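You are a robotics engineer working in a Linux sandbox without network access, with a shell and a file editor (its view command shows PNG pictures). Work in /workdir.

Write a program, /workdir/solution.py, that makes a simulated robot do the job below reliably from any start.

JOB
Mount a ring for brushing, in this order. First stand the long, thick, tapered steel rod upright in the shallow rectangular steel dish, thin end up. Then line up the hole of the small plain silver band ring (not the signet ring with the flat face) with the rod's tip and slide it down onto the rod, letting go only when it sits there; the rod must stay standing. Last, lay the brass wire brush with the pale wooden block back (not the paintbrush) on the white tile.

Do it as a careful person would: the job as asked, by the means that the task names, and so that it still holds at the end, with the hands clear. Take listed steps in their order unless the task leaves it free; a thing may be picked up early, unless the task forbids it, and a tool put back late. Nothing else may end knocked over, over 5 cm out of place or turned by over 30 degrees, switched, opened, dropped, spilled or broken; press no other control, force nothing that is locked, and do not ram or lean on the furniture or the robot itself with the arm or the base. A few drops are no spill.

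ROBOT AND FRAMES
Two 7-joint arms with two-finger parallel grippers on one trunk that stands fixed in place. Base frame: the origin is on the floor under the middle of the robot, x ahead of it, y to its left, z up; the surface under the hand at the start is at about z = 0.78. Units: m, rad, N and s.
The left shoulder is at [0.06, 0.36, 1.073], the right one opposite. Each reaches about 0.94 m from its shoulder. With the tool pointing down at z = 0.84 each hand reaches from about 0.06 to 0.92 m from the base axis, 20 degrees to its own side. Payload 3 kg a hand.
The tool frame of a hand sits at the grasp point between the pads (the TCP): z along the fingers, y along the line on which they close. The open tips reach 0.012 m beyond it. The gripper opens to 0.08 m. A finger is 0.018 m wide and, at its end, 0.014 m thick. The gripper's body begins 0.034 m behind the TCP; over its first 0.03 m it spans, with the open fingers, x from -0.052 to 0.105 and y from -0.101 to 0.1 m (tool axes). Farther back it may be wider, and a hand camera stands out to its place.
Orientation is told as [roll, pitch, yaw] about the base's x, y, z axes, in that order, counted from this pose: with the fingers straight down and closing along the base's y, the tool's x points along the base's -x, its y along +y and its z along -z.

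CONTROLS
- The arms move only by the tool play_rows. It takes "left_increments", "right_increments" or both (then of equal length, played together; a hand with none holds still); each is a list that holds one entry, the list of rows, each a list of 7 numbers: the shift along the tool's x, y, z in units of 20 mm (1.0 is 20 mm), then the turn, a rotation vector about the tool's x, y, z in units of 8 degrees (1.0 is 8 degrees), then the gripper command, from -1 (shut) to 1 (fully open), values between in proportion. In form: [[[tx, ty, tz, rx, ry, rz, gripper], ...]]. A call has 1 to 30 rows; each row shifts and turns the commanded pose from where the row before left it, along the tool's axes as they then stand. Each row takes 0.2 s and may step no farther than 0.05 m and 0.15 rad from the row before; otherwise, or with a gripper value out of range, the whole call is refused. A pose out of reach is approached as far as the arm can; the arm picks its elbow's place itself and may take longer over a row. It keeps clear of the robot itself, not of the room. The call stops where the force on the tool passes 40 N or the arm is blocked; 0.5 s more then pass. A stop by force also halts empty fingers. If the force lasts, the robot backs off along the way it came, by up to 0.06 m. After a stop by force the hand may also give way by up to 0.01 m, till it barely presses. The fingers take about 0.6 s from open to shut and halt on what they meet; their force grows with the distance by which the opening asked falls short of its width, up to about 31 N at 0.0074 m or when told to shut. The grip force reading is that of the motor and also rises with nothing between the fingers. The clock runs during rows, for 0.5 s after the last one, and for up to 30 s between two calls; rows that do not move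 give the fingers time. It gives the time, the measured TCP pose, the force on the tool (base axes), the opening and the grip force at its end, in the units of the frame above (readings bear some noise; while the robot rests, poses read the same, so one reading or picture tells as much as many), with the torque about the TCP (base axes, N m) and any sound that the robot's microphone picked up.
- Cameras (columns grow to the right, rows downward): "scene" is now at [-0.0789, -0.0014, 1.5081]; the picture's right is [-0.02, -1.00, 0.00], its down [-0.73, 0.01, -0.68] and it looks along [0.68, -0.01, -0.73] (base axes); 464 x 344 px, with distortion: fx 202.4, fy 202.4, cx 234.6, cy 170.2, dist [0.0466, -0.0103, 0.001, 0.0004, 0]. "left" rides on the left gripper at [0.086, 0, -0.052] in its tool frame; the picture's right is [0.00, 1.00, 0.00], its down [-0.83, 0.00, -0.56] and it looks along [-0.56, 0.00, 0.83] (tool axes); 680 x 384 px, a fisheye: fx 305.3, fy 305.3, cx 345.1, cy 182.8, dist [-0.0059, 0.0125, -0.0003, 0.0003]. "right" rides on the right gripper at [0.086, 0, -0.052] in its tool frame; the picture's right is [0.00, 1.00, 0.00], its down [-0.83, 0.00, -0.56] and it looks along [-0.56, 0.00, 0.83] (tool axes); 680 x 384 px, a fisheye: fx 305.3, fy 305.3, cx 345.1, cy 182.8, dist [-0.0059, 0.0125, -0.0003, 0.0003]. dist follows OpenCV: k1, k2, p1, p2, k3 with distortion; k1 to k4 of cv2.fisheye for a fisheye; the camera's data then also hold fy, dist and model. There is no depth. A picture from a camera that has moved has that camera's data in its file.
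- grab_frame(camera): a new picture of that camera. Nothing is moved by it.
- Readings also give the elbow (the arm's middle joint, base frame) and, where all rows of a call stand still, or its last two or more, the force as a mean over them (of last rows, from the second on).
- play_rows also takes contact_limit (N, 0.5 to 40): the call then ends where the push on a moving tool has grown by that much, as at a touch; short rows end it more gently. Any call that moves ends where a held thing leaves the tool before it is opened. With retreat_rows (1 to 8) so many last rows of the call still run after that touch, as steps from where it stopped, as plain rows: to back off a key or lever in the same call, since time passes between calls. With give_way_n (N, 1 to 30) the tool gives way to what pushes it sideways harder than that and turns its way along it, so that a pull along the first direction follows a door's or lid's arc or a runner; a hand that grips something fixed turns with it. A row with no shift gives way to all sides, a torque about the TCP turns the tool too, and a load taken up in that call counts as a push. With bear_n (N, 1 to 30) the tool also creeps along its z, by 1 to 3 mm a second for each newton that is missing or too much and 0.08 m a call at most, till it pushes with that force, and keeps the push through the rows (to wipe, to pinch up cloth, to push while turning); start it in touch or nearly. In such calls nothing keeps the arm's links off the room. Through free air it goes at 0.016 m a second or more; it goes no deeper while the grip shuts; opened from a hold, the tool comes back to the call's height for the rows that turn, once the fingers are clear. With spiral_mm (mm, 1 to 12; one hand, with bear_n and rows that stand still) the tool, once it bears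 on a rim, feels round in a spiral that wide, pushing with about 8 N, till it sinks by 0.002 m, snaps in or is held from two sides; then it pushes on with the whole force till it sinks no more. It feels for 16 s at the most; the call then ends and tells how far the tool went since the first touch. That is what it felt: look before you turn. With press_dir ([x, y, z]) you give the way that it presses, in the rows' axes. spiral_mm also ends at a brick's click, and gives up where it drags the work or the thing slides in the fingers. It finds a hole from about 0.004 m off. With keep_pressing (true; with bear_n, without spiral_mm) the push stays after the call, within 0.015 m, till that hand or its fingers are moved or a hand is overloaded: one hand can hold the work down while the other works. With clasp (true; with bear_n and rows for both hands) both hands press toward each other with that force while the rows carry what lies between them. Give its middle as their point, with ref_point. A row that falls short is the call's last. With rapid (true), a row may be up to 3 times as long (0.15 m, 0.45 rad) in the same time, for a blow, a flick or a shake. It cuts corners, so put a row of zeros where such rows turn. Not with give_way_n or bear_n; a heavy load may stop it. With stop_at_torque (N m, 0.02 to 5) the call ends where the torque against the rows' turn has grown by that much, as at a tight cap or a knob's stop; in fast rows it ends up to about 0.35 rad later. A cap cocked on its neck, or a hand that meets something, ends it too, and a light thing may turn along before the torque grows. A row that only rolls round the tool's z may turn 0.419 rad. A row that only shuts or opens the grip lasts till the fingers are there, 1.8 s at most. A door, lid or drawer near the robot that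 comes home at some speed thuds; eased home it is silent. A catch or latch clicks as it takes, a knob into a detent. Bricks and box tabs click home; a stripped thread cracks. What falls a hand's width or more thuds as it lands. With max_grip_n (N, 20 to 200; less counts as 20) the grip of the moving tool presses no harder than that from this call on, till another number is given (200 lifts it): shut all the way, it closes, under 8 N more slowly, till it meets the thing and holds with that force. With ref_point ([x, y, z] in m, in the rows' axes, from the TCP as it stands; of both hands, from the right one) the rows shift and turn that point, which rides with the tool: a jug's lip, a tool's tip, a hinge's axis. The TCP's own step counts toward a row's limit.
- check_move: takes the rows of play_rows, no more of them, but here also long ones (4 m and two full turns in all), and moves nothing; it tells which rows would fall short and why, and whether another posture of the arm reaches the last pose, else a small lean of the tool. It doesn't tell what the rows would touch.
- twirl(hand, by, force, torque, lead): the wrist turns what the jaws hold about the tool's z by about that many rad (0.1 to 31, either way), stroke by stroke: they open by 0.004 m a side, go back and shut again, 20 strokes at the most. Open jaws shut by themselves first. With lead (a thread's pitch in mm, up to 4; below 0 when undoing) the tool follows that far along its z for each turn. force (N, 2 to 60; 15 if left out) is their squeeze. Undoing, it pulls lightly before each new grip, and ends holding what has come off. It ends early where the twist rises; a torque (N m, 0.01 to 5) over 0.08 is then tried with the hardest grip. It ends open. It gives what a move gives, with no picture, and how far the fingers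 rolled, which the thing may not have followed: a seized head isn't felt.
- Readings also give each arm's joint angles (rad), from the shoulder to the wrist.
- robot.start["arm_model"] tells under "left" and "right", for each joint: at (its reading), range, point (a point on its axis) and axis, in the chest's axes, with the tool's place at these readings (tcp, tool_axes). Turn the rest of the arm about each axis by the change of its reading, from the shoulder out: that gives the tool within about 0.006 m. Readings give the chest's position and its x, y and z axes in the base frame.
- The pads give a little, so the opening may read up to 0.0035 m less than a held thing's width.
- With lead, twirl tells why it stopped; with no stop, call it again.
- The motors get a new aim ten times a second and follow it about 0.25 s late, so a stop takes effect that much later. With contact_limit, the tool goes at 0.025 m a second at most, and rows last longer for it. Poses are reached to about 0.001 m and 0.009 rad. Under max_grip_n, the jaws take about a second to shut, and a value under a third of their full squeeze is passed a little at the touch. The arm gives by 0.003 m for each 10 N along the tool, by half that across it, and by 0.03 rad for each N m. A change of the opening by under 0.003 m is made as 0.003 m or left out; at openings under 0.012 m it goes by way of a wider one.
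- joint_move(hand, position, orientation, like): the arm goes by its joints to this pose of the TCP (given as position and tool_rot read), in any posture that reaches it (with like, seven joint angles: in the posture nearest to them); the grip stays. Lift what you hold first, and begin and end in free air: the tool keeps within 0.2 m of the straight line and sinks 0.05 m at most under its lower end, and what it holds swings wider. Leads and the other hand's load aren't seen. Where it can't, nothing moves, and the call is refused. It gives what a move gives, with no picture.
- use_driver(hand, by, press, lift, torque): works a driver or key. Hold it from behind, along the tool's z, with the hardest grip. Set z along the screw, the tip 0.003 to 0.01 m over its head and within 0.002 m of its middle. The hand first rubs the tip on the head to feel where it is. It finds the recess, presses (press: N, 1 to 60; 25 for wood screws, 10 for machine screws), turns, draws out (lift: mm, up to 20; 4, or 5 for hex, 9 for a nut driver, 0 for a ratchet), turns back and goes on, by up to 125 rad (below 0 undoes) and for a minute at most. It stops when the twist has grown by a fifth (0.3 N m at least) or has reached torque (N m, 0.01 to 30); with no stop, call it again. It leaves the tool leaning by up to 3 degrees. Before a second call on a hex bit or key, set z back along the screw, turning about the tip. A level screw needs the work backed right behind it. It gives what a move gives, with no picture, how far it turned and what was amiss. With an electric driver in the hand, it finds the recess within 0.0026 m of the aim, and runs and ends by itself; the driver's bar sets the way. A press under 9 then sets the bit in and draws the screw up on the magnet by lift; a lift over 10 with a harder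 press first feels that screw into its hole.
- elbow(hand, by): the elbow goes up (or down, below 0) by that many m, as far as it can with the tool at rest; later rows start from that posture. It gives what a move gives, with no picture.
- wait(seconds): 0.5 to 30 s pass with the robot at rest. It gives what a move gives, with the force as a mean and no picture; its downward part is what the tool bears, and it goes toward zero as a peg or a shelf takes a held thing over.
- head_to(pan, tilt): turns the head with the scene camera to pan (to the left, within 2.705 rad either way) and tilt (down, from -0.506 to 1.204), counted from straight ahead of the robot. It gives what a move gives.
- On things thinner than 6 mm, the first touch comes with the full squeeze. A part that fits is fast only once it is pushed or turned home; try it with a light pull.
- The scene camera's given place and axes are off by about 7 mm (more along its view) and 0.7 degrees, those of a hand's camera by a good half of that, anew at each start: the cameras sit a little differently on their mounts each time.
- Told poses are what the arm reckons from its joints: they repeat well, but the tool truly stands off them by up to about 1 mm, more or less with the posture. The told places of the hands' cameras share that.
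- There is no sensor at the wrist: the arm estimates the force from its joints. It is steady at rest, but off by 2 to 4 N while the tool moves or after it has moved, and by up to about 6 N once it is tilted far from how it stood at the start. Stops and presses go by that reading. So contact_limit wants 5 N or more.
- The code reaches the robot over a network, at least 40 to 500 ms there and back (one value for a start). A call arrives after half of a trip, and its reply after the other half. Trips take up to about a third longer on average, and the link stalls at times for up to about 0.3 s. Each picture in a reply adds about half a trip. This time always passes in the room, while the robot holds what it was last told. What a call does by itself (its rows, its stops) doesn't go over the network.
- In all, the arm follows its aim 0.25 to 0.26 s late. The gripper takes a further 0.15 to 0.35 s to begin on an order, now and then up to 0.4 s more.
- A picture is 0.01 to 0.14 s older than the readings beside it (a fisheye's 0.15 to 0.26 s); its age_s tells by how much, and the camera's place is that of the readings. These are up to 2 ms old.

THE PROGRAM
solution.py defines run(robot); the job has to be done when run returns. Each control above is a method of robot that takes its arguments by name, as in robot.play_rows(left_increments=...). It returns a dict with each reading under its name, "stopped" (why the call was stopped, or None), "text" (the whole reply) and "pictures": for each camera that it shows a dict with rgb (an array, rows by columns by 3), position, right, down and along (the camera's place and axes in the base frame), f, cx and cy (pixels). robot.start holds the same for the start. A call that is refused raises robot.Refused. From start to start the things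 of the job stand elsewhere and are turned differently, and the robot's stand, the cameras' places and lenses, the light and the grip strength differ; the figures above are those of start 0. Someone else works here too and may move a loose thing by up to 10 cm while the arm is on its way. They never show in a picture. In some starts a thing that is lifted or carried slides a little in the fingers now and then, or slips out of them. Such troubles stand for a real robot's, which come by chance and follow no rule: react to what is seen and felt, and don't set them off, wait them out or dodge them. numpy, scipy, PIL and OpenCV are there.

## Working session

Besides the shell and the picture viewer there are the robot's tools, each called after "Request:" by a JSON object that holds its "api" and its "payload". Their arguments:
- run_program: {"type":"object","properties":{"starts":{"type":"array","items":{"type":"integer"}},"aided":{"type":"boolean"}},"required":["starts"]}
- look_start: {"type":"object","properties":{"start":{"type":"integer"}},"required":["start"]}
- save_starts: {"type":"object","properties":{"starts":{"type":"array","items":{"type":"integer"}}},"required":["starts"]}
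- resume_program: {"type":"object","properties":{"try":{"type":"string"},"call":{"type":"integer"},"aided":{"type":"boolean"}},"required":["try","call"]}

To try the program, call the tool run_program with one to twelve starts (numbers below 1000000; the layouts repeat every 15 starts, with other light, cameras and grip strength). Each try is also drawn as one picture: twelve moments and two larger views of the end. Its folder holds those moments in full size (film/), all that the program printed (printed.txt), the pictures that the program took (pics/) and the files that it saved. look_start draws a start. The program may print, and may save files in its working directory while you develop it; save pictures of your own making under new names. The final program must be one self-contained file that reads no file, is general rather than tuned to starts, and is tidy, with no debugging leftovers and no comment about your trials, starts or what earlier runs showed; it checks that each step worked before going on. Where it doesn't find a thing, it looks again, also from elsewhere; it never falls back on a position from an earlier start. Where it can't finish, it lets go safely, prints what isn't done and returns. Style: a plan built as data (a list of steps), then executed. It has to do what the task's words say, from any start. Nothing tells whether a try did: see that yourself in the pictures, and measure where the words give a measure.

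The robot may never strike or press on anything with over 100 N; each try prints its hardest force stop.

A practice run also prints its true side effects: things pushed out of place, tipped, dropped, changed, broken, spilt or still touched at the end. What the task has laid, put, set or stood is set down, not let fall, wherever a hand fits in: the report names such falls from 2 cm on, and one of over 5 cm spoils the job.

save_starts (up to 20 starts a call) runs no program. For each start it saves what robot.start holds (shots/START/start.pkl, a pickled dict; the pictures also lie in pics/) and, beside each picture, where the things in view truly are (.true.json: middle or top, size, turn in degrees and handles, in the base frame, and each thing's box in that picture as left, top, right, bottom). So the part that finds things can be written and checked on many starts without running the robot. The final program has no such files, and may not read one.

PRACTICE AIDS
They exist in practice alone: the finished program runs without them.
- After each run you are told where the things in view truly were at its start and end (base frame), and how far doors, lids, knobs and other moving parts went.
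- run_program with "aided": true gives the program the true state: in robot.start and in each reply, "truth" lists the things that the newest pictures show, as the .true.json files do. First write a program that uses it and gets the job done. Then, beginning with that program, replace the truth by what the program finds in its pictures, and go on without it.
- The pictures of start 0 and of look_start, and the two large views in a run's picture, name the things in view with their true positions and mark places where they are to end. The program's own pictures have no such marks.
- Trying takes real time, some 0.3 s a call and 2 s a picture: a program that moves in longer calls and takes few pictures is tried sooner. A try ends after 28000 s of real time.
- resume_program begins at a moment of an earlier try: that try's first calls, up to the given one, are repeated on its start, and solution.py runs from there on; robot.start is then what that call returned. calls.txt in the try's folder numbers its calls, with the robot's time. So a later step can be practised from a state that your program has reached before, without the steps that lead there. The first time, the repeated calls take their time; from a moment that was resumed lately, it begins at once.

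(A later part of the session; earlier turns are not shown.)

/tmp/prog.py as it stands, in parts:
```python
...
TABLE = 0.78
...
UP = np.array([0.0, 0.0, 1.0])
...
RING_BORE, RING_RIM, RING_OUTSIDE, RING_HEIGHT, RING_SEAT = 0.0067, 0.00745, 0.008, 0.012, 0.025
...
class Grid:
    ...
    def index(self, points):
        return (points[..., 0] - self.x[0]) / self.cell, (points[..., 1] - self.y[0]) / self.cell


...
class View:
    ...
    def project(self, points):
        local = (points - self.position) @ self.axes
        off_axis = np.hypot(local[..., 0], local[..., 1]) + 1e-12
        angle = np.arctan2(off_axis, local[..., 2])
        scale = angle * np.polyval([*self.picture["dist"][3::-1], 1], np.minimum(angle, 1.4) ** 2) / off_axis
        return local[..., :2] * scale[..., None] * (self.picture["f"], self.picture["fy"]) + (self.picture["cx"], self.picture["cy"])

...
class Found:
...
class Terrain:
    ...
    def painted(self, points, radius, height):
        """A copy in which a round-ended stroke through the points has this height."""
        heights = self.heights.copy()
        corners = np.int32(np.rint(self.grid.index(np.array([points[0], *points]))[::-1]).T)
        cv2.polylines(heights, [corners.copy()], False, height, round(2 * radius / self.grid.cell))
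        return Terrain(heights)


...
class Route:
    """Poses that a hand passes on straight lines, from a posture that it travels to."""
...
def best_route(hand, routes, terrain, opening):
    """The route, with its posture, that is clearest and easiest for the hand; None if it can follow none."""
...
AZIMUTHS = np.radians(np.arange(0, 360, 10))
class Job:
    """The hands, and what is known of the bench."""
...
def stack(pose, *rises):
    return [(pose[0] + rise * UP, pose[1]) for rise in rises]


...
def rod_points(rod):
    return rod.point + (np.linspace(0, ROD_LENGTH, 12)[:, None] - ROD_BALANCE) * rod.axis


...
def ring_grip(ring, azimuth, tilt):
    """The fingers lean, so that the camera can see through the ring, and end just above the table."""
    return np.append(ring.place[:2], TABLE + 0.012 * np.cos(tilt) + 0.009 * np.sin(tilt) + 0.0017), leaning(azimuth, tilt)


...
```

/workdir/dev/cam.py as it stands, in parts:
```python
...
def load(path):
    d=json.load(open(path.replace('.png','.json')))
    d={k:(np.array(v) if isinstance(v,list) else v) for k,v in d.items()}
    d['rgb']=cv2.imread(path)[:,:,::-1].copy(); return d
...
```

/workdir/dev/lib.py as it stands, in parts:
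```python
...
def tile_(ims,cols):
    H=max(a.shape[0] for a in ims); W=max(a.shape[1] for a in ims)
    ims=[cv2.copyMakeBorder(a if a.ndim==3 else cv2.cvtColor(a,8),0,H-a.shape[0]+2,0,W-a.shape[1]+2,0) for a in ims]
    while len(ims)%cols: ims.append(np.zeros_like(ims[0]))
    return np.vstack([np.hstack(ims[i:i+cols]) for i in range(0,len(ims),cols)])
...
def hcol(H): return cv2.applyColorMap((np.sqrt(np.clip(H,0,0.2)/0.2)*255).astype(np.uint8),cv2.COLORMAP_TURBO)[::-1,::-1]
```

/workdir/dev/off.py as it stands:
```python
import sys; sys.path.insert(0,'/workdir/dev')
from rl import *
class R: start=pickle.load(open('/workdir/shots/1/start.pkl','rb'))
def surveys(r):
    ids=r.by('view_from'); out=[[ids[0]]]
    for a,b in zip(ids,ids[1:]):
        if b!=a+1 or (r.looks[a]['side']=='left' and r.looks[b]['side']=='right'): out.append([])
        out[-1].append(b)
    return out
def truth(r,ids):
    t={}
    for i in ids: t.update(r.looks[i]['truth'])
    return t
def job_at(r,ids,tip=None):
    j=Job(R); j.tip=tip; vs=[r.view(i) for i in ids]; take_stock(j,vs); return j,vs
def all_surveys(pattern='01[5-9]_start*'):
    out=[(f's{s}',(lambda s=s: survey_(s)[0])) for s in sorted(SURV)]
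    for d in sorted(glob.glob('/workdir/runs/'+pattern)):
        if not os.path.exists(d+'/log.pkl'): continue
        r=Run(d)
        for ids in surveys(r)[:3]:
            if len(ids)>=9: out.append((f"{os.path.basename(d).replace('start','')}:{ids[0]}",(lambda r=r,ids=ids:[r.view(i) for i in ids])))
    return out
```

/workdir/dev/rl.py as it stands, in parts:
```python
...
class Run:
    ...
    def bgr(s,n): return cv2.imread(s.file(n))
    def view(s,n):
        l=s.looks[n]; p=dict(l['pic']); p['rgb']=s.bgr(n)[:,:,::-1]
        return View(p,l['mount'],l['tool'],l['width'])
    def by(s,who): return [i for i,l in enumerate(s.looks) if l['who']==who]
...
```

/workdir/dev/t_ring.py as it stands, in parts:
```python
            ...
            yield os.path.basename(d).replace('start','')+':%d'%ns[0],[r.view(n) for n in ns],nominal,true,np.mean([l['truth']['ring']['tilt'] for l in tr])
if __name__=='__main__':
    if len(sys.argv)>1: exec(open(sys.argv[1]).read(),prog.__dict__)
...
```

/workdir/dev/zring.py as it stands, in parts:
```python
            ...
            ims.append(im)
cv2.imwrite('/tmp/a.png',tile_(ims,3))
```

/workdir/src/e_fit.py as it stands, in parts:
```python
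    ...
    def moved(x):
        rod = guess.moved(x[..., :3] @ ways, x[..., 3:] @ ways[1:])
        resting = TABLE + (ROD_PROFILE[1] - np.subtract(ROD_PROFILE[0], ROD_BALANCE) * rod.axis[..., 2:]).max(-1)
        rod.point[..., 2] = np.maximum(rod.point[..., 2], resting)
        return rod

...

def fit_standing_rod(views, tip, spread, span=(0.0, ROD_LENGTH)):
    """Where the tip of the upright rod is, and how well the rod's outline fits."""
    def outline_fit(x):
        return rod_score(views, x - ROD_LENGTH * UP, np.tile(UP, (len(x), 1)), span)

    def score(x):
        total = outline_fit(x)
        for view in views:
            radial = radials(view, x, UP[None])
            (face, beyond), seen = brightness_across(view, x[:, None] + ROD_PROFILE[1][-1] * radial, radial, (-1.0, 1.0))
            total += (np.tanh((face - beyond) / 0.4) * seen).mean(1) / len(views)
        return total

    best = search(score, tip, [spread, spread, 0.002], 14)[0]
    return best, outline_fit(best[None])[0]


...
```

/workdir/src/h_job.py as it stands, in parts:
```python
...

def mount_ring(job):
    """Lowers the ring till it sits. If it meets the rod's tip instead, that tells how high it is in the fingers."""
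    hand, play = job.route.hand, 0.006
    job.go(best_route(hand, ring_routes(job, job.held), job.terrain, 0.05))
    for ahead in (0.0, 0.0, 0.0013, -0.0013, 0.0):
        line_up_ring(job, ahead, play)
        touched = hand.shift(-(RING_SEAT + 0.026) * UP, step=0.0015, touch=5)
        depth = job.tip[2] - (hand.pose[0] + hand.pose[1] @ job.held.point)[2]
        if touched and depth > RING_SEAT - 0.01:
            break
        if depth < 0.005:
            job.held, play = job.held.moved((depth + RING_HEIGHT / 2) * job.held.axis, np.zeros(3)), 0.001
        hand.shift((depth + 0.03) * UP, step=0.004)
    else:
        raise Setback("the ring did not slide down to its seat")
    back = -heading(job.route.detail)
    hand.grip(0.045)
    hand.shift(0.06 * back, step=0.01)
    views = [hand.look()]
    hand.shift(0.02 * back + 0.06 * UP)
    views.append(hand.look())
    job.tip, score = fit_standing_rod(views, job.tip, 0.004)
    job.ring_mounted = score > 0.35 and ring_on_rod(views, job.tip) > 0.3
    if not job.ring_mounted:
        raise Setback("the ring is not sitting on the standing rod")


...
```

```bash
cd /workdir; for s in 64 66 67; do echo == $s; grep -E "locate ring|Could|ring_on|go |score" runs/024_start$s/log.txt | cut -c1-130; done; dev/py - <<'E'
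from off import *
ims=[]
for s in (64,65,66,67,68):
    r=Run(f'024_start{s}'); ns=r.by('mount_ring')[-2:]
    tip=[c for c in r.calls if c[0]=='fit_standing_rod'][-1][2][0]
    for n in ns[:1]:
        c=r.view(n).project(tip-0.03*UP).astype(int); im=cv2.copyMakeBorder(r.bgr(n),80,80,80,80,0)[c[1]+20:c[1]+140,c[0]+30:c[0]+130]
        im=cv2.resize(im,None,fx=2.4,fy=2.4,interpolation=cv2.INTER_CUBIC); cv2.putText(im,str(s),(3,14),0,0.5,(0,255,255),1); ims.append(im)
cv2.imwrite('/tmp/a.png',tile_(ims,5))
E
```

```text
== 64
   locate ring -> Found([0.2118 0.0934 0.792 ] yaw-10.4 s0.97) 2.8s
   go Route(right m-0.49 d[0.2 0. ] az152 q[ 0.49  0.81  0.06  1.25  0.14  1.2  -2.18]) clock 119.5
   go Route(right m-0.89 d5.59 az140 q[-0.22  0.83  0.39  1.54 -0.21  0.94 -2.25]) clock 181.4
     score 0.67 [ 0.0005  0.0018  0.0022 -0.0034]
     score 0.68 [ 0.0001  0.0019  0.0056 -0.0026]
   go Route(right m-0.55 d0.78 az50 q[ 0.6   0.15  0.62  2.54 -2.3   0.41 -0.61]) clock 220.0
   locate ring -> Found([0.2128 0.0936 0.792 ] yaw-7.3 s1.19) 0.0s
   locate ring -> None 0.0s
Could not slide the ring onto the rod: the ring is not to be seen
   ring_on_rod  -> 0.015 0.0s
   locate ring -> Found([0.2561 0.047  0.792 ] yaw11.2 s1.04) 1.1s
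   go Route(right m-0.58 d0.78 az20 q[ 0.82  0.08  0.38  2.62 -1.77  0.6  -0.66]) clock 361.4
   locate ring -> Found([0.256  0.0467 0.792 ] yaw-24.2 s1.31) 0.0s
   locate ring -> Found([0.2565 0.047  0.792 ] yaw-12.8 s1.22) 0.0s
   go Route(right m-1.85 d5.06 az-70 q[ 0.1   0.38  0.28  2.28 -1.19  0.98 -0.61]) clock 412.9
   ring_on_rod  -> 0.674 0.0s
   go Route(left m-0.42 d[3.14 0.  ] az-165 q[ 1.35  0.43 -0.08  1.99  0.05  0.73  1.51]) clock 466.8
   go Route(left m-1.21 dNone az-164 q[-0.21 -0.55  1.17  2.92  0.89  0.67  0.21]) clock 496.4
== 66
   locate ring -> Found([0.489 0.102 0.792] yaw98.7 s1.17) 1.4s
   go Route(right m-0.26 d[0.2 0. ] az92 q[ 0.17  0.43  0.15  1.93  0.19  0.74 -1.43]) clock 100.6
   go Route(right m-0.31 d5.41 az130 q[-0.    0.6   0.18  1.91  0.06  0.72 -2.17]) clock 154.2
     score 0.61 [0.0035 0.0011 0.0176 0.012 ]
     score 0.65 [0.0027 0.0019 0.0137 0.0021]
   go Route(right m-1.09 d0.6 az-20 q[ 1.03  0.48 -0.13  1.99 -0.88  0.69 -1.17]) clock 182.1
   locate ring -> None 0.0s
Could not slide the ring onto the rod: the ring is not to be seen
   ring_on_rod  -> 0.012 0.0s
   locate ring -> Found([0.5646 0.0954 0.792 ] yaw-28.9 s1.22) 1.1s
   go Route(left m-0.50 d0.78 az-140 q[0.28 0.58 0.01 1.8  0.65 1.32 0.64]) clock 300.2
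   locate ring -> Found([0.5654 0.0952 0.792 ] yaw1.1 s1.30) 0.0s
   locate ring -> Found([0.5656 0.0951 0.792 ] yaw-3.4 s1.14) 0.0s
   go Route(left m-1.59 d5.76 az-30 q[ 0.65  0.69  0.27  1.8  -1.87  0.37 -1.13]) clock 339.4
   ring_on_rod  -> 0.746 0.0s
   go Route(right m-0.47 d[3.14 0.5 ] az-84 q[ 1.18 -0.19 -0.89  2.75 -0.9   0.86 -0.65]) clock 380.8
   go Route(right m-0.22 dNone az-175 q[ 1.09  0.45 -0.08  1.93  0.48  1.12  0.64]) clock 408.7
== 67
   locate ring -> Found([ 0.3891 -0.1314  0.792 ] yaw22.8 s1.19) 4.2s
   go Route(right m-1.09 d[0.2 0. ] az117 q[ 0.37  0.57  0.2   1.69  0.12  0.88 -1.57]) clock 94.8
   go Route(right m-0.66 d5.59 az140 q[ 0.    0.83  0.43  1.57 -0.23  0.89 -1.98]) clock 149.4
     score 0.81 [ 0.0002  0.0004  0.004  -0.0012]
     score 0.73 [ 0.0008  0.0003  0.0056 -0.0003]
   go Route(right m-0.80 d0.78 az130 q[ 0.89  0.15 -0.54  2.51  0.94  1.09  0.5 ]) clock 176.6
   locate ring -> None 0.0s
Could not slide the ring onto the rod: the ring is not to be seen
   ring_on_rod  -> 0.025 0.0s
   locate ring -> Found([ 0.4332 -0.0809  0.792 ] yaw29.2 s1.26) 1.2s
   go Route(left m-0.52 d0.78 az40 q[ 1.11  0.48 -0.05  1.98 -0.88  1.07 -0.79]) clock 288.7
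   locate ring -> Found([ 0.4342 -0.0813  0.792 ] yaw19.1 s1.18) 0.0s
   locate ring -> Found([ 0.4343 -0.0815  0.792 ] yaw-1.1 s0.92) 0.0s
   go Route(left m-0.48 d0.0 az0 q[ 1.01  0.57 -0.11  1.97 -1.42  0.55 -0.96]) clock 324.6
   ring_on_rod  -> 0.874 0.0s
   go Route(left m-0.45 d[3.14 0.25] az-165 q[1.08 0.44 0.15 1.97 0.27 0.77 1.29]) clock 357.9
   go Route(left m-0.62 dNone az-175 q[ 0.55 -0.21  0.13  2.85  0.31  0.71  0.5 ]) clock 378.7
```

View /tmp/a.png

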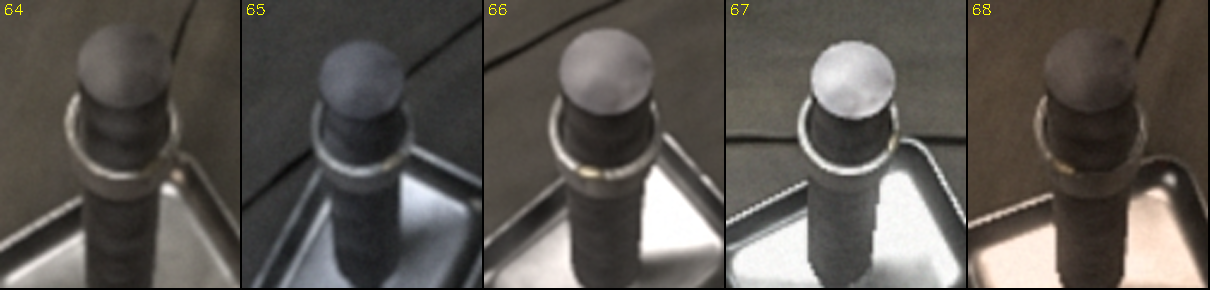

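View /workdir/runs/024_start67/film.png

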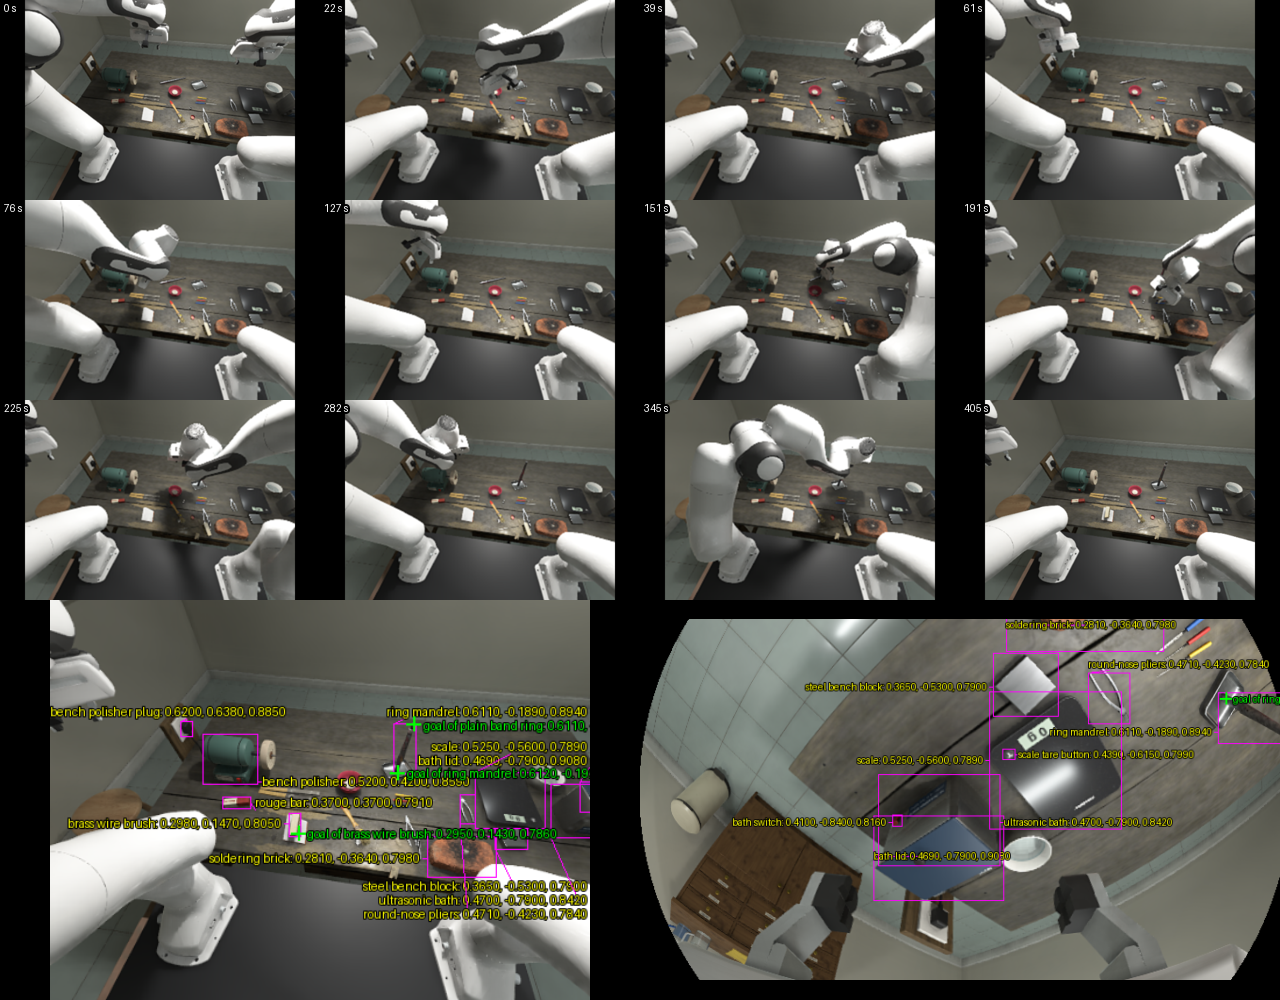

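Request:
{"api": "run_program", "payload": {"starts": [69,70,71,72,73]}}

```text
start 69: the program ran to its end; ended at 313 s after 198 calls; force stops 0; side effects: none; picture: runs/025_start69/film.png
truly, at the start (base frame, m): ring mandrel middle [0.643, 0.049, 0.79], turned -68.0 degrees; done dish top [0.644, -0.283, 0.784], turned -107.0 degrees; plain band ring middle [0.365, -0.159, 0.786], turned 129.0 degrees; brass wire brush middle [0.241, -0.224, 0.798], turned -165.0 degrees; white tile top [0.295, 0.143, 0.786], turned -94.0 degrees; polishing mop middle [0.52, 0.283, 0.888], turned to -0.0 degrees (shut 0.0, open 360.0); fine emery stick middle [0.454, 0.199, 0.783], turned -89.0 degrees; pink plastic bowl middle [0.505, -0.015, 0.8], turned -90.0 degrees; borax cake middle [0.505, -0.015, 0.794], turned -90.0 degrees; coarse emery stick middle [0.428, 0.199, 0.783], turned -93.0 degrees; steel dish middle [0.644, -0.283, 0.789], turned -107.0 degrees; round-nose pliers handle middle [0.464, -0.411, 0.783], turned to 0.0 degrees (shut 0.0, open 28.0); round-nose pliers middle [0.47, -0.423, 0.784], turned 6.0 degrees; square needle file middle [0.489, -0.254, 0.783], turned -92.0 degrees; bench polisher middle [0.52, 0.42, 0.859], turned -90.0 degrees; round needle file middle [0.467, -0.246, 0.783], turned -89.0 degrees
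truly, at the end (base frame, m): ring mandrel middle [0.642, -0.283, 0.894], turned 96.0 degrees; done dish top [0.644, -0.283, 0.784], turned -107.0 degrees; plain band ring middle [0.642, -0.283, 0.979], turned -140.0 degrees; brass wire brush middle [0.299, 0.147, 0.805], turned -175.0 degrees; white tile top [0.295, 0.143, 0.786], turned -94.0 degrees; bath lid middle [0.469, -0.79, 0.908], turned to -0.0 degrees (shut 0.0, open 105.0); steel bench block middle [0.365, -0.53, 0.79], turned -82.0 degrees; scale tare button middle [0.439, -0.615, 0.799], slid to -0.0 (shut 0.0, open 0.002); bench polisher middle [0.52, 0.42, 0.859], turned -90.0 degrees; ultrasonic bath middle [0.47, -0.79, 0.842], turned -90.0 degrees; bench polisher plug middle [0.62, 0.637, 0.885], turned 0.0 degrees; soldering brick middle [0.281, -0.364, 0.798], turned -90.0 degrees; scale middle [0.525, -0.56, 0.789], turned -90.0 degrees; bath switch middle [0.41, -0.84, 0.816], turned to 13.0 degrees (shut 13.0, open -13.0); polisher switch middle [0.456, 0.385, 0.809], turned to 13.0 degrees (shut 13.0, open -13.0); rouge bar middle [0.37, 0.37, 0.791], turned -75.0 degrees
truly, parts that move: polishing mop turns from 0 (shut) to 360 (open) degrees: -0 at the start, -0 to -0 on the way, -0 at the end; round-nose pliers handle turns from 0 (shut) to 28 (open) degrees: 0 at the start, 0 to 0 on the way, 0 at the end; polisher switch turns from 13 (shut) to -13 (open) degrees: 13 at the start, 13 to 13 on the way, 13 at the end; flat-nose pliers handle turns from 0 (shut) to 28 (open) degrees: 0 at the start, 0 to 0 on the way, 0 at the end; scale tare button slides from 0 (shut) to 2 (open) mm: -0 at the start, -0 to -0 on the way, -0 at the end; tweezers arm turns from 0 (shut) to 4 (open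) degrees: 0 at the start, 0 to 0 on the way, 0 at the end; bath lid turns from 0 (shut) to 105 (open) degrees: -0 at the start, -0 to -0 on the way, -0 at the end; catch drawer slides from 0 (shut) to 270 (open) mm: 0 at the start, 0 to 0 on the way, 0 at the end
END clock 313.4

start 70: the program ran to its end; ended at 282 s after 209 calls; force stops 0; side effects: none; picture: runs/025_start70/film.png
truly, at the start (base frame, m): ring mandrel middle [0.685, 0.092, 0.789], turned 169.0 degrees; done dish top [0.598, -0.236, 0.784], turned 68.0 degrees; plain band ring middle [0.495, 0.088, 0.786], turned 44.0 degrees; brass wire brush middle [0.397, -0.303, 0.798], turned -89.0 degrees; white tile top [0.295, 0.143, 0.786], turned -94.0 degrees; polishing mop middle [0.52, 0.283, 0.888], turned to -0.0 degrees (shut 0.0, open 360.0); steel dish middle [0.598, -0.236, 0.789], turned 68.0 degrees; square needle file middle [0.489, -0.254, 0.783], turned -92.0 degrees; round needle file middle [0.467, -0.246, 0.783], turned -89.0 degrees; flat needle file middle [0.445, -0.238, 0.783], turned -86.0 degrees; fine emery stick middle [0.454, 0.199, 0.783], turned -89.0 degrees; coarse emery stick middle [0.428, 0.199, 0.783], turned -93.0 degrees; round-nose pliers handle middle [0.464, -0.411, 0.783], turned to 0.0 degrees (shut 0.0, open 28.0); round-nose pliers middle [0.47, -0.423, 0.784], turned 6.0 degrees; pink plastic bowl middle [0.505, -0.015, 0.8], turned -90.0 degrees; borax cake middle [0.505, -0.015, 0.794], turned -90.0 degrees
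truly, at the end (base frame, m): ring mandrel middle [0.596, -0.235, 0.894], turned 29.0 degrees; done dish top [0.598, -0.236, 0.784], turned 68.0 degrees; plain band ring middle [0.596, -0.235, 0.979], turned 84.0 degrees; brass wire brush middle [0.298, 0.148, 0.805], turned 4.0 degrees; white tile top [0.295, 0.143, 0.786], turned -94.0 degrees; bath lid middle [0.469, -0.79, 0.908], turned to -0.0 degrees (shut 0.0, open 105.0); steel bench block middle [0.365, -0.53, 0.79], turned -82.0 degrees; scale tare button middle [0.439, -0.615, 0.799], slid to -0.0 (shut 0.0, open 0.002); bench polisher middle [0.52, 0.42, 0.859], turned -90.0 degrees; ultrasonic bath middle [0.47, -0.79, 0.842], turned -90.0 degrees; bench polisher plug middle [0.62, 0.637, 0.885], turned 0.0 degrees; soldering brick middle [0.281, -0.364, 0.798], turned -90.0 degrees; scale middle [0.525, -0.56, 0.789], turned -90.0 degrees; bath switch middle [0.41, -0.84, 0.816], turned to 13.0 degrees (shut 13.0, open -13.0); rouge bar middle [0.37, 0.37, 0.791], turned -75.0 degrees; round-nose pliers middle [0.47, -0.423, 0.784], turned 6.0 degrees
truly, parts that move: polishing mop turns from 0 (shut) to 360 (open) degrees: -0 at the start, -0 to -0 on the way, -0 at the end; round-nose pliers handle turns from 0 (shut) to 28 (open) degrees: 0 at the start, 0 to 0 on the way, 0 at the end; polisher switch turns from 13 (shut) to -13 (open) degrees: 13 at the start, 13 to 13 on the way, 13 at the end; flat-nose pliers handle turns from 0 (shut) to 28 (open) degrees: 0 at the start, 0 to 0 on the way, 0 at the end; scale tare button slides from 0 (shut) to 2 (open) mm: -0 at the start, -0 to -0 on the way, -0 at the end; tweezers arm turns from 0 (shut) to 4 (open) degrees: 0 at the start, 0 to 0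 on the way, 0 at the end; bath lid turns from 0 (shut) to 105 (open) degrees: -0 at the start, -0 to -0 on the way, -0 at the end; catch drawer slides from 0 (shut) to 270 (open) mm: 0 at the start, 0 to 0 on the way, 0 at the end
END clock 281.5

start 71: the program ran to its end; ended at 464 s after 304 calls; force stops 0; side effects: none; picture: runs/025_start71/film.png
truly, at the start (base frame, m): ring mandrel middle [0.651, 0.054, 0.789], turned -105.0 degrees; done dish top [0.622, -0.173, 0.784], turned 77.0 degrees; plain band ring middle [0.328, 0.233, 0.786], turned 129.0 degrees; brass wire brush middle [0.389, -0.353, 0.798], turned -48.0 degrees; white tile top [0.295, 0.143, 0.786], turned -94.0 degrees; polishing mop middle [0.52, 0.283, 0.888], turned to -0.0 degrees (shut 0.0, open 360.0); bench polisher middle [0.52, 0.42, 0.859], turned -90.0 degrees; fine emery stick middle [0.454, 0.199, 0.783], turned -89.0 degrees; coarse emery stick middle [0.428, 0.199, 0.783], turned -93.0 degrees; polisher switch middle [0.456, 0.385, 0.809], turned to 13.0 degrees (shut 13.0, open -13.0); square needle file middle [0.489, -0.254, 0.783], turned -92.0 degrees; round needle file middle [0.467, -0.246, 0.783], turned -89.0 degrees; flat needle file middle [0.445, -0.238, 0.783], turned -86.0 degrees; steel dish middle [0.622, -0.173, 0.789], turned 77.0 degrees; rouge bar middle [0.37, 0.37, 0.791], turned -75.0 degrees; pink plastic bowl middle [0.505, -0.015, 0.8], turned -90.0 degrees
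truly, at the end (base frame, m): ring mandrel middle [0.621, -0.171, 0.894], turned -18.0 degrees; done dish top [0.622, -0.173, 0.784], turned 77.0 degrees; plain band ring middle [0.621, -0.171, 0.979], turned 29.0 degrees; brass wire brush middle [0.3, 0.149, 0.805], turned 4.0 degrees; white tile top [0.295, 0.143, 0.786], turned -94.0 degrees; bath lid middle [0.469, -0.79, 0.908], turned to -0.0 degrees (shut 0.0, open 105.0); steel bench block middle [0.365, -0.53, 0.79], turned -82.0 degrees; scale tare button middle [0.439, -0.615, 0.799], slid to -0.0 (shut 0.0, open 0.002); bench polisher middle [0.52, 0.42, 0.859], turned -90.0 degrees; ultrasonic bath middle [0.47, -0.79, 0.842], turned -90.0 degrees; bench polisher plug middle [0.62, 0.637, 0.885], turned 0.0 degrees; soldering brick middle [0.281, -0.364, 0.798], turned -90.0 degrees; scale middle [0.525, -0.56, 0.789], turned -90.0 degrees; bath switch middle [0.41, -0.84, 0.816], turned to 13.0 degrees (shut 13.0, open -13.0); polisher switch middle [0.456, 0.385, 0.809], turned to 13.0 degrees (shut 13.0, open -13.0); rouge bar middle [0.371, 0.37, 0.791], turned -74.0 degrees
truly, parts that move: polishing mop turns from 0 (shut) to 360 (open) degrees: -0 at the start, -0 to -0 on the way, -0 at the end; polisher switch turns from 13 (shut) to -13 (open) degrees: 13 at the start, 13 to 13 on the way, 13 at the end; flat-nose pliers handle turns from 0 (shut) to 28 (open) degrees: 0 at the start, 0 to 0 on the way, 0 at the end; round-nose pliers handle turns from 0 (shut) to 28 (open) degrees: 0 at the start, 0 to 0 on the way, 0 at the end; scale tare button slides from 0 (shut) to 2 (open) mm: -0 at the start, -0 to -0 on the way, -0 at the end; tweezers arm turns from 0 (shut) to 4 (open) degrees: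 0 at the start, 0 to 0 on the way, 0 at the end; bath lid turns from 0 (shut) to 105 (open) degrees: -0 at the start, -0 to -0 on the way, -0 at the end; catch drawer slides from 0 (shut) to 270 (open) mm: 0 at the start, 0 to 0 on the way, 0 at the end
Could not slide the ring onto the rod: the ring is not to be seen
END clock 463.9

start 72: the program ran to its end; ended at 329 s after 213 calls; force stops 0; side effects: none; picture: runs/025_start72/film.png
truly, at the start (base frame, m): ring mandrel middle [0.619, 0.092, 0.79], turned 82.0 degrees; done dish top [0.659, -0.202, 0.784], turned 160.0 degrees; plain band ring middle [0.225, 0.154, 0.786], turned -26.0 degrees; brass wire brush middle [0.241, -0.224, 0.798], turned -165.0 degrees; white tile top [0.295, 0.143, 0.786], turned -94.0 degrees; polishing mop middle [0.52, 0.283, 0.888], turned to -0.0 degrees (shut 0.0, open 360.0); square needle file middle [0.489, -0.254, 0.783], turned -92.0 degrees; fine emery stick middle [0.454, 0.199, 0.783], turned -89.0 degrees; round needle file middle [0.467, -0.246, 0.783], turned -89.0 degrees; coarse emery stick middle [0.428, 0.199, 0.783], turned -93.0 degrees; bench polisher middle [0.52, 0.42, 0.859], turned -90.0 degrees; flat needle file middle [0.445, -0.238, 0.783], turned -86.0 degrees; polisher switch middle [0.456, 0.385, 0.809], turned to 13.0 degrees (shut 13.0, open -13.0); steel dish middle [0.659, -0.202, 0.789], turned 160.0 degrees; pink plastic bowl middle [0.505, -0.015, 0.8], turned -90.0 degrees; borax cake middle [0.505, -0.015, 0.794], turned -90.0 degrees
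truly, at the end (base frame, m): ring mandrel middle [0.656, -0.204, 0.894], turned 73.0 degrees; done dish top [0.659, -0.202, 0.784], turned 160.0 degrees; plain band ring middle [0.656, -0.204, 0.979], turned 94.0 degrees; brass wire brush middle [0.299, 0.146, 0.805], turned -176.0 degrees; white tile top [0.295, 0.143, 0.786], turned -94.0 degrees; bath lid middle [0.469, -0.79, 0.908], turned to -0.0 degrees (shut 0.0, open 105.0); steel bench block middle [0.365, -0.53, 0.79], turned -82.0 degrees; scale tare button middle [0.439, -0.615, 0.799], slid to -0.0 (shut 0.0, open 0.002); bench polisher middle [0.52, 0.42, 0.859], turned -90.0 degrees; ultrasonic bath middle [0.47, -0.79, 0.842], turned -90.0 degrees; bench polisher plug middle [0.62, 0.637, 0.885], turned 0.0 degrees; soldering brick middle [0.281, -0.364, 0.798], turned -90.0 degrees; scale middle [0.525, -0.56, 0.789], turned -90.0 degrees; bath switch middle [0.41, -0.84, 0.816], turned to 13.0 degrees (shut 13.0, open -13.0); rouge bar middle [0.37, 0.37, 0.791], turned -75.0 degrees; polisher switch middle [0.456, 0.385, 0.809], turned to 13.0 degrees (shut 13.0, open -13.0)
truly, parts that move: polishing mop turns from 0 (shut) to 360 (open) degrees: -0 at the start, -0 to -0 on the way, -0 at the end; polisher switch turns from 13 (shut) to -13 (open) degrees: 13 at the start, 13 to 13 on the way, 13 at the end; flat-nose pliers handle turns from 0 (shut) to 28 (open) degrees: 0 at the start, 0 to 0 on the way, 0 at the end; round-nose pliers handle turns from 0 (shut) to 28 (open) degrees: 0 at the start, 0 to 0 on the way, 0 at the end; scale tare button slides from 0 (shut) to 2 (open) mm: -0 at the start, -0 to -0 on the way, -0 at the end; tweezers arm turns from 0 (shut) to 4 (open) degrees: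 0 at the start, 0 to 0 on the way, 0 at the end; bath lid turns from 0 (shut) to 105 (open) degrees: -0 at the start, -0 to -0 on the way, -0 at the end; catch drawer slides from 0 (shut) to 270 (open) mm: 0 at the start, 0 to 0 on the way, 0 at the end
END clock 329.0

start 73: the program ran to its end; ended at 422 s after 294 calls; force stops 0; side effects: none; picture: runs/025_start73/film.png
truly, at the start (base frame, m): ring mandrel middle [0.668, 0.078, 0.79], turned -145.0 degrees; done dish top [0.651, -0.24, 0.784], turned -14.0 degrees; plain band ring middle [0.376, 0.162, 0.786], turned 31.0 degrees; brass wire brush middle [0.374, -0.306, 0.798], turned -76.0 degrees; white tile top [0.295, 0.143, 0.786], turned -94.0 degrees; polishing mop middle [0.52, 0.283, 0.888], turned to -0.0 degrees (shut 0.0, open 360.0); bench polisher middle [0.52, 0.42, 0.859], turned -90.0 degrees; square needle file middle [0.489, -0.254, 0.783], turned -92.0 degrees; round needle file middle [0.467, -0.246, 0.783], turned -89.0 degrees; flat needle file middle [0.445, -0.238, 0.783], turned -86.0 degrees; polisher switch middle [0.456, 0.385, 0.809], turned to 13.0 degrees (shut 13.0, open -13.0); fine emery stick middle [0.454, 0.199, 0.783], turned -89.0 degrees; flat-nose pliers middle [0.35, -0.228, 0.784], turned 9.0 degrees; flat-nose pliers handle middle [0.35, -0.217, 0.783], turned to 0.0 degrees (shut 0.0, open 28.0); coarse emery stick middle [0.428, 0.199, 0.783], turned -93.0 degrees; steel dish middle [0.651, -0.24, 0.789], turned -14.0 degrees
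truly, at the end (base frame, m): ring mandrel middle [0.648, -0.24, 0.894], turned 31.0 degrees; done dish top [0.651, -0.24, 0.784], turned -14.0 degrees; plain band ring middle [0.647, -0.24, 0.979], turned -24.0 degrees; brass wire brush middle [0.303, 0.145, 0.805], turned -175.0 degrees; white tile top [0.295, 0.143, 0.786], turned -94.0 degrees; bath lid middle [0.469, -0.79, 0.908], turned to -0.0 degrees (shut 0.0, open 105.0); steel bench block middle [0.365, -0.53, 0.79], turned -82.0 degrees; scale tare button middle [0.439, -0.615, 0.799], slid to -0.0 (shut 0.0, open 0.002); bench polisher middle [0.52, 0.42, 0.859], turned -90.0 degrees; ultrasonic bath middle [0.47, -0.79, 0.842], turned -90.0 degrees; bench polisher plug middle [0.62, 0.637, 0.885], turned 0.0 degrees; soldering brick middle [0.281, -0.364, 0.798], turned -90.0 degrees; scale middle [0.525, -0.56, 0.789], turned -90.0 degrees; bath switch middle [0.41, -0.84, 0.816], turned to 13.0 degrees (shut 13.0, open -13.0); rouge bar middle [0.37, 0.37, 0.791], turned -75.0 degrees; polisher switch middle [0.456, 0.385, 0.809], turned to 13.0 degrees (shut 13.0, open -13.0)
truly, parts that move: polishing mop turns from 0 (shut) to 360 (open) degrees: -0 at the start, -0 to -0 on the way, -0 at the end; polisher switch turns from 13 (shut) to -13 (open) degrees: 13 at the start, 13 to 13 on the way, 13 at the end; flat-nose pliers handle turns from 0 (shut) to 28 (open) degrees: 0 at the start, 0 to 0 on the way, 0 at the end; round-nose pliers handle turns from 0 (shut) to 28 (open) degrees: 0 at the start, 0 to 0 on the way, 0 at the end; scale tare button slides from 0 (shut) to 2 (open) mm: -0 at the start, -0 to -0 on the way, -0 at the end; tweezers arm turns from 0 (shut) to 4 (open) degrees: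 0 at the start, 0 to 0 on the way, 0 at the end; bath lid turns from 0 (shut) to 105 (open) degrees: -0 at the start, -0 to -0 on the way, -0 at the end; catch drawer slides from 0 (shut) to 270 (open) mm: 0 at the start, 0 to 0 on the way, 0 at the end
Could not slide the ring onto the rod: the ring is not to be seen
END clock 422.4
```

```bash
cd /workdir; grep -vE "jm |brushes|home" runs/025_start71/log.txt | cut -c1-170 | sed -n '/take_ring/,$p' | head -40; for s in 69 70 72 73; do grep -E "home|score|fit_held_ring" runs/025_start$s/log.txt | cut -c1-110| tr '\n' ';' | tr -s ' '; echo; done
```

```text
  look 24 call 136 take_ring [0.3272 0.2347 0.8463] w 0.0257 {}
   locate ring -> None 0.0s
Could not slide the ring onto the rod: the ring is not to be seen
   locate dish -> Found([ 0.6215 -0.1713  0.798 ] yaw76.6 s0.97) 1.7s
   fit_standing_rod  -> ([ 0.6206 -0.1693  1.0042], 0.806) 2.1s
   find_standing_rod  -> [ 0.6206 -0.1693  1.0042] 2.4s
   ring_on_rod  -> 0.023 0.0s
   locate ring -> Found([0.3705 0.3138 0.792 ] yaw15.1 s1.16) 1.1s
   locate tile -> Found([0.2978 0.1487 0.786 ] yaw5.0 s1.01) 2.1s
   go Route(left m-6.70 d0.78 az70 q[ 0.42 -0.14  0.03  2.88 -1.1   0.89 -0.53]) clock 323.8
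  look 43 call 232 take_ring [0.3705 0.3135 0.8469] w 0.0263 {}
   locate ring -> Found([0.3704 0.3145 0.792 ] yaw11.0 s1.33) 0.0s
  look 44 call 235 take_ring [0.3703 0.3146 0.8162] w 0.0263 {}
   locate ring -> Found([0.3704 0.3145 0.792 ] yaw6.9 s1.18) 0.0s
   go Route(left m-1.90 d6.11 az-10 q[ 0.7   0.53  0.1   2.03 -1.8   0.47 -0.89]) clock 362.3
  look 45 call 250 line_up_ring [ 0.5815 -0.1004  1.0346] w 0.0154 {}
  look 46 call 253 line_up_ring [ 0.5469 -0.1556  1.0342] w 0.0154 {}
  look 47 call 256 line_up_ring [ 0.5612 -0.2191  1.0345] w 0.0154 {}
   fit_standing_rod  -> ([ 0.6209 -0.1689  1.0037], 0.706) 0.4s
   fit_held_ring  -> Placement([-8.3573 -1.2886  5.9645] [ 0.7123  0.0021 -0.7018]) 1.0s
  STOP call 261 play_rows stopped in row 26 (left hand): the force on the tool changed by as much as was asked; the  [([0.6226, -0.1707, 0.988], [-2.1, -1.4, -0.4], 0.015
  look 48 call 265 mount_ring [ 0.5642 -0.1602  0.9879] w 0.0454 {}
  look 49 call 268 mount_ring [ 0.5441 -0.1562  1.0473] w 0.0454 {}
   fit_standing_rod  -> ([ 0.6198 -0.1688  1.0058], 0.714) 0.3s
   ring_on_rod  -> 0.944 0.0s
   go Route(right m-0.71 d[0.   0.25] az133 q[ 0.37 -0.22 -0.43  2.83  0.14  0.7   0.67]) clock 407.5
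  look 50 call 279 take_brush [ 0.3899 -0.3504  0.857 ] w 0.0456 {}
   go Route(right m-0.12 dNone az-175 q[1.07 0.37 0.02 2.07 0.27 0.86 0.8 ]) clock 433.2
  look 51 call 293 lay_brush [0.2971 0.1489 0.883 ] w 0.0221 {}
   locate tile -> Found([0.2986 0.1491 0.786 ] yaw6.1 s0.69) 0.2s
  STOP call 296 play_rows stopped in row 24 (right hand): the force on the tool changed by as much as was asked; the [([0.2968, 0.1492, 0.8135], [-1.8, -0.9, 1.4], 0.0221
  look 52 call 300 lay_brush [0.2965 0.1489 0.934 ] w 0.0571 {}
END clock 463.9
 score 0.77 [ 0.0025 0.0001 0.0153 -0.0008]; score 0.79 [0.0019 0.0002 0.0137 0.0002]; fit_held_ring -> Placement([-8.0092 0.2718 6.9854] [ 0.7035 -0.0014 -0.7107]) 0.9s; home [-0.2007 0.4385 -0.0506]; home [-0.0007 0.1385 -0.1506];
 score 0.76 [0.0018 0.0008 0.0006 0.0012]; score 0.66 [ 0.0011 0.0004 -0.0055 0.0036]; fit_held_ring -> Placement([-7.4669 0.1373 6.9875] [ 0.7068 -0.0028 -0.7074]) 0.9s; home [-0.8824 -0.1842 -1.032 ]; home [ 0.5176 0.2158 -0.932 ]; home [-0.2824 -0.4842 -1.132 ]; home [ 0.1176 0.0158 -1.032 ];
 score 0.79 [0.0014 0.0007 0.0005 0.0009]; score 0.68 [ 0.0015 0.0011 0.0033 -0.0037]; fit_held_ring -> Placement([-8.3771 1.3708 6.0991] [ 0.7031 -0.0014 -0.7111]) 0.9s; home [-0.3289 0.4596 0.2229]; home [ 0.3711 0.4596 -0.3771]; home [ 0.0711 -0.1404 -0.5771];
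 score 0.77 [0.0017 0.0014 0.0004 0.011 ]; score 0.69 [ 0.001 0.0014 -0.0014 0.0055]; fit_held_ring -> Placement([-8.4638 1.5349 7.6175] [ 0.7002 -0.0014 -0.7139]) 0.9s; home [ 0.0666 0.3274 -0.8929];
```

```bash
cd /workdir; cat > dev/t_ringmap.py <<'E'
from off import *
import re, multiprocessing as mp
starts=[];moved=[]
for d in sorted(glob.glob('/workdir/runs/01[678]_*')+glob.glob('/workdir/runs/020_*')+glob.glob('/workdir/runs/02[3-9]_*')):
    L=open(d+'/log.txt').read(); P=[np.array(m.split()[:2],float) for m in re.findall(r'locate ring -> Found\(\[(.*?)\]',L)]
    if not P: continue
    starts.append(P[0])
    if np.linalg.norm(P[-1]-P[0])>0.02: moved.append((P[0],P[-1]))
starts=np.unique(np.round(starts,2),axis=0)
j=Job(R); j.__dict__.update(pickle.load(open('/tmp/stock_s17.pkl','rb')))
T=j.terrain.painted(rod_points(j.rod),0.024,0.0).painted([j.ring.place],0.015,0.0)
free=ndimage.distance_transform_edt(T.heights<0.003)*0.002
def clear(p): return free[tuple(int(round(i)) for i in T.grid.index(np.array(p)))]
def plan(p):
    ring=Found(np.append(p,TABLE+RING_HEIGHT),0,1); t=T.painted([ring.place],0.013,0.0); out=[]
    for tilt in (0.78,0.6,0.4,0.2,0.0):
        takes=[Route(stack(ring_grip(ring,a,tilt),0.08,0.0),0,tilt) for a in AZIMUTHS]
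        rs=[r for r in (best_route(h,takes,t,0.026) for h in j.hands) if r]
        out.append(max(r.merit for r in rs) if rs else -20)
        if out[-1]>-2.5: break
    return (out+[np.nan]*5)[:5]
if __name__=='__main__':
    for a,b in moved: print(a,b,'d %.3f clear %.3f'%(np.linalg.norm(a-b),clear(b)))
    P=[(x,y) for x in np.arange(0.21,0.62,0.02) for y in np.arange(-0.3,0.38,0.02) if np.linalg.norm(starts-(x,y),axis=1).min()<0.105 and clear((x,y))>0.013]
    print(len(P),flush=True)
    with mp.Pool(2) as p: M=np.array(p.map(plan,P))
    pickle.dump((P,M),open('/tmp/ringmap.pkl','wb'))
    im=cv2.resize(hcol(T.heights),None,fx=2,fy=2)
    for p,m in zip(P,M):
        i=T.grid.index(np.array(p)); c=(int((T.grid.shape[1]-i[1])*2),int((T.grid.shape[0]-i[0])*2)); b=np.nanmax(m[:3])
        cv2.circle(im,c,5,(255,255,255) if b>-2.5 else (0,255,255) if b>-5 else (0,128,255) if b>-15 else (0,0,255),-1)
        if b<-4: print(np.round(p,2),'%.3f'%clear(p),m.round(1))
    cv2.imwrite('/tmp/a.png',im[200:,150:1000])
E
time dev/py dev/t_ringmap.py
```

```text
[0.2719 0.2497] [0.3416 0.3045] d 0.089 clear 0.034
[0.4885 0.1022] [0.5667 0.0459] d 0.096 clear 0.031
[0.4962 0.0869] [ 0.6573 -0.0509] d 0.212 clear 0.082
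[0.478 0.174] [0.5414 0.1027] d 0.095 clear 0.066
[0.488 0.102] [0.5616 0.0348] d 0.100 clear 0.018
[0.325  0.0904] [0.389  0.0748] d 0.066 clear 0.032
[0.2118 0.0934] [0.2565 0.047 ] d 0.064 clear 0.054
[0.489 0.102] [0.5656 0.0951] d 0.077 clear 0.067
[ 0.3891 -0.1314] [ 0.4343 -0.0815] d 0.067 clear 0.044
[0.3277 0.2347] [0.3704 0.3145] d 0.091 clear 0.016
[0.376  0.1609] [0.3408 0.0962] d 0.074 clear 0.016
285
[0.29 0.16] 0.014 [-5.4 -5.2 -5.1 -5.  -5. ]
[0.45 0.02] 0.014 [-5.9 -6.2 -4.7 -3.1 -3.7]
[0.49 0.22] 0.024 [ -4.5 -20.  -20.  -20.  -20. ]
[0.49 0.24] 0.018 [-20. -20. -20. -20. -20.]
[0.51 0.22] 0.038 [-20. -20. -20. -20. -20.]
[0.51 0.24] 0.018 [-20. -20. -20. -20. -20.]
[0.53 0.22] 0.038 [-20. -20. -20. -20. -20.]
[0.53 0.24] 0.018 [-20. -20. -20. -20. -20.]
[0.55 0.04] 0.015 [-20.  -20.   -4.8  -2.7  -1.5]
[0.55 0.22] 0.040 [ -4.4 -20.  -20.  -20.  -20. ]
[0.55 0.24] 0.020 [-20. -20. -20. -20. -20.]
real	0m43.945s
user	1m24.303s
sys	0m0.767s
```

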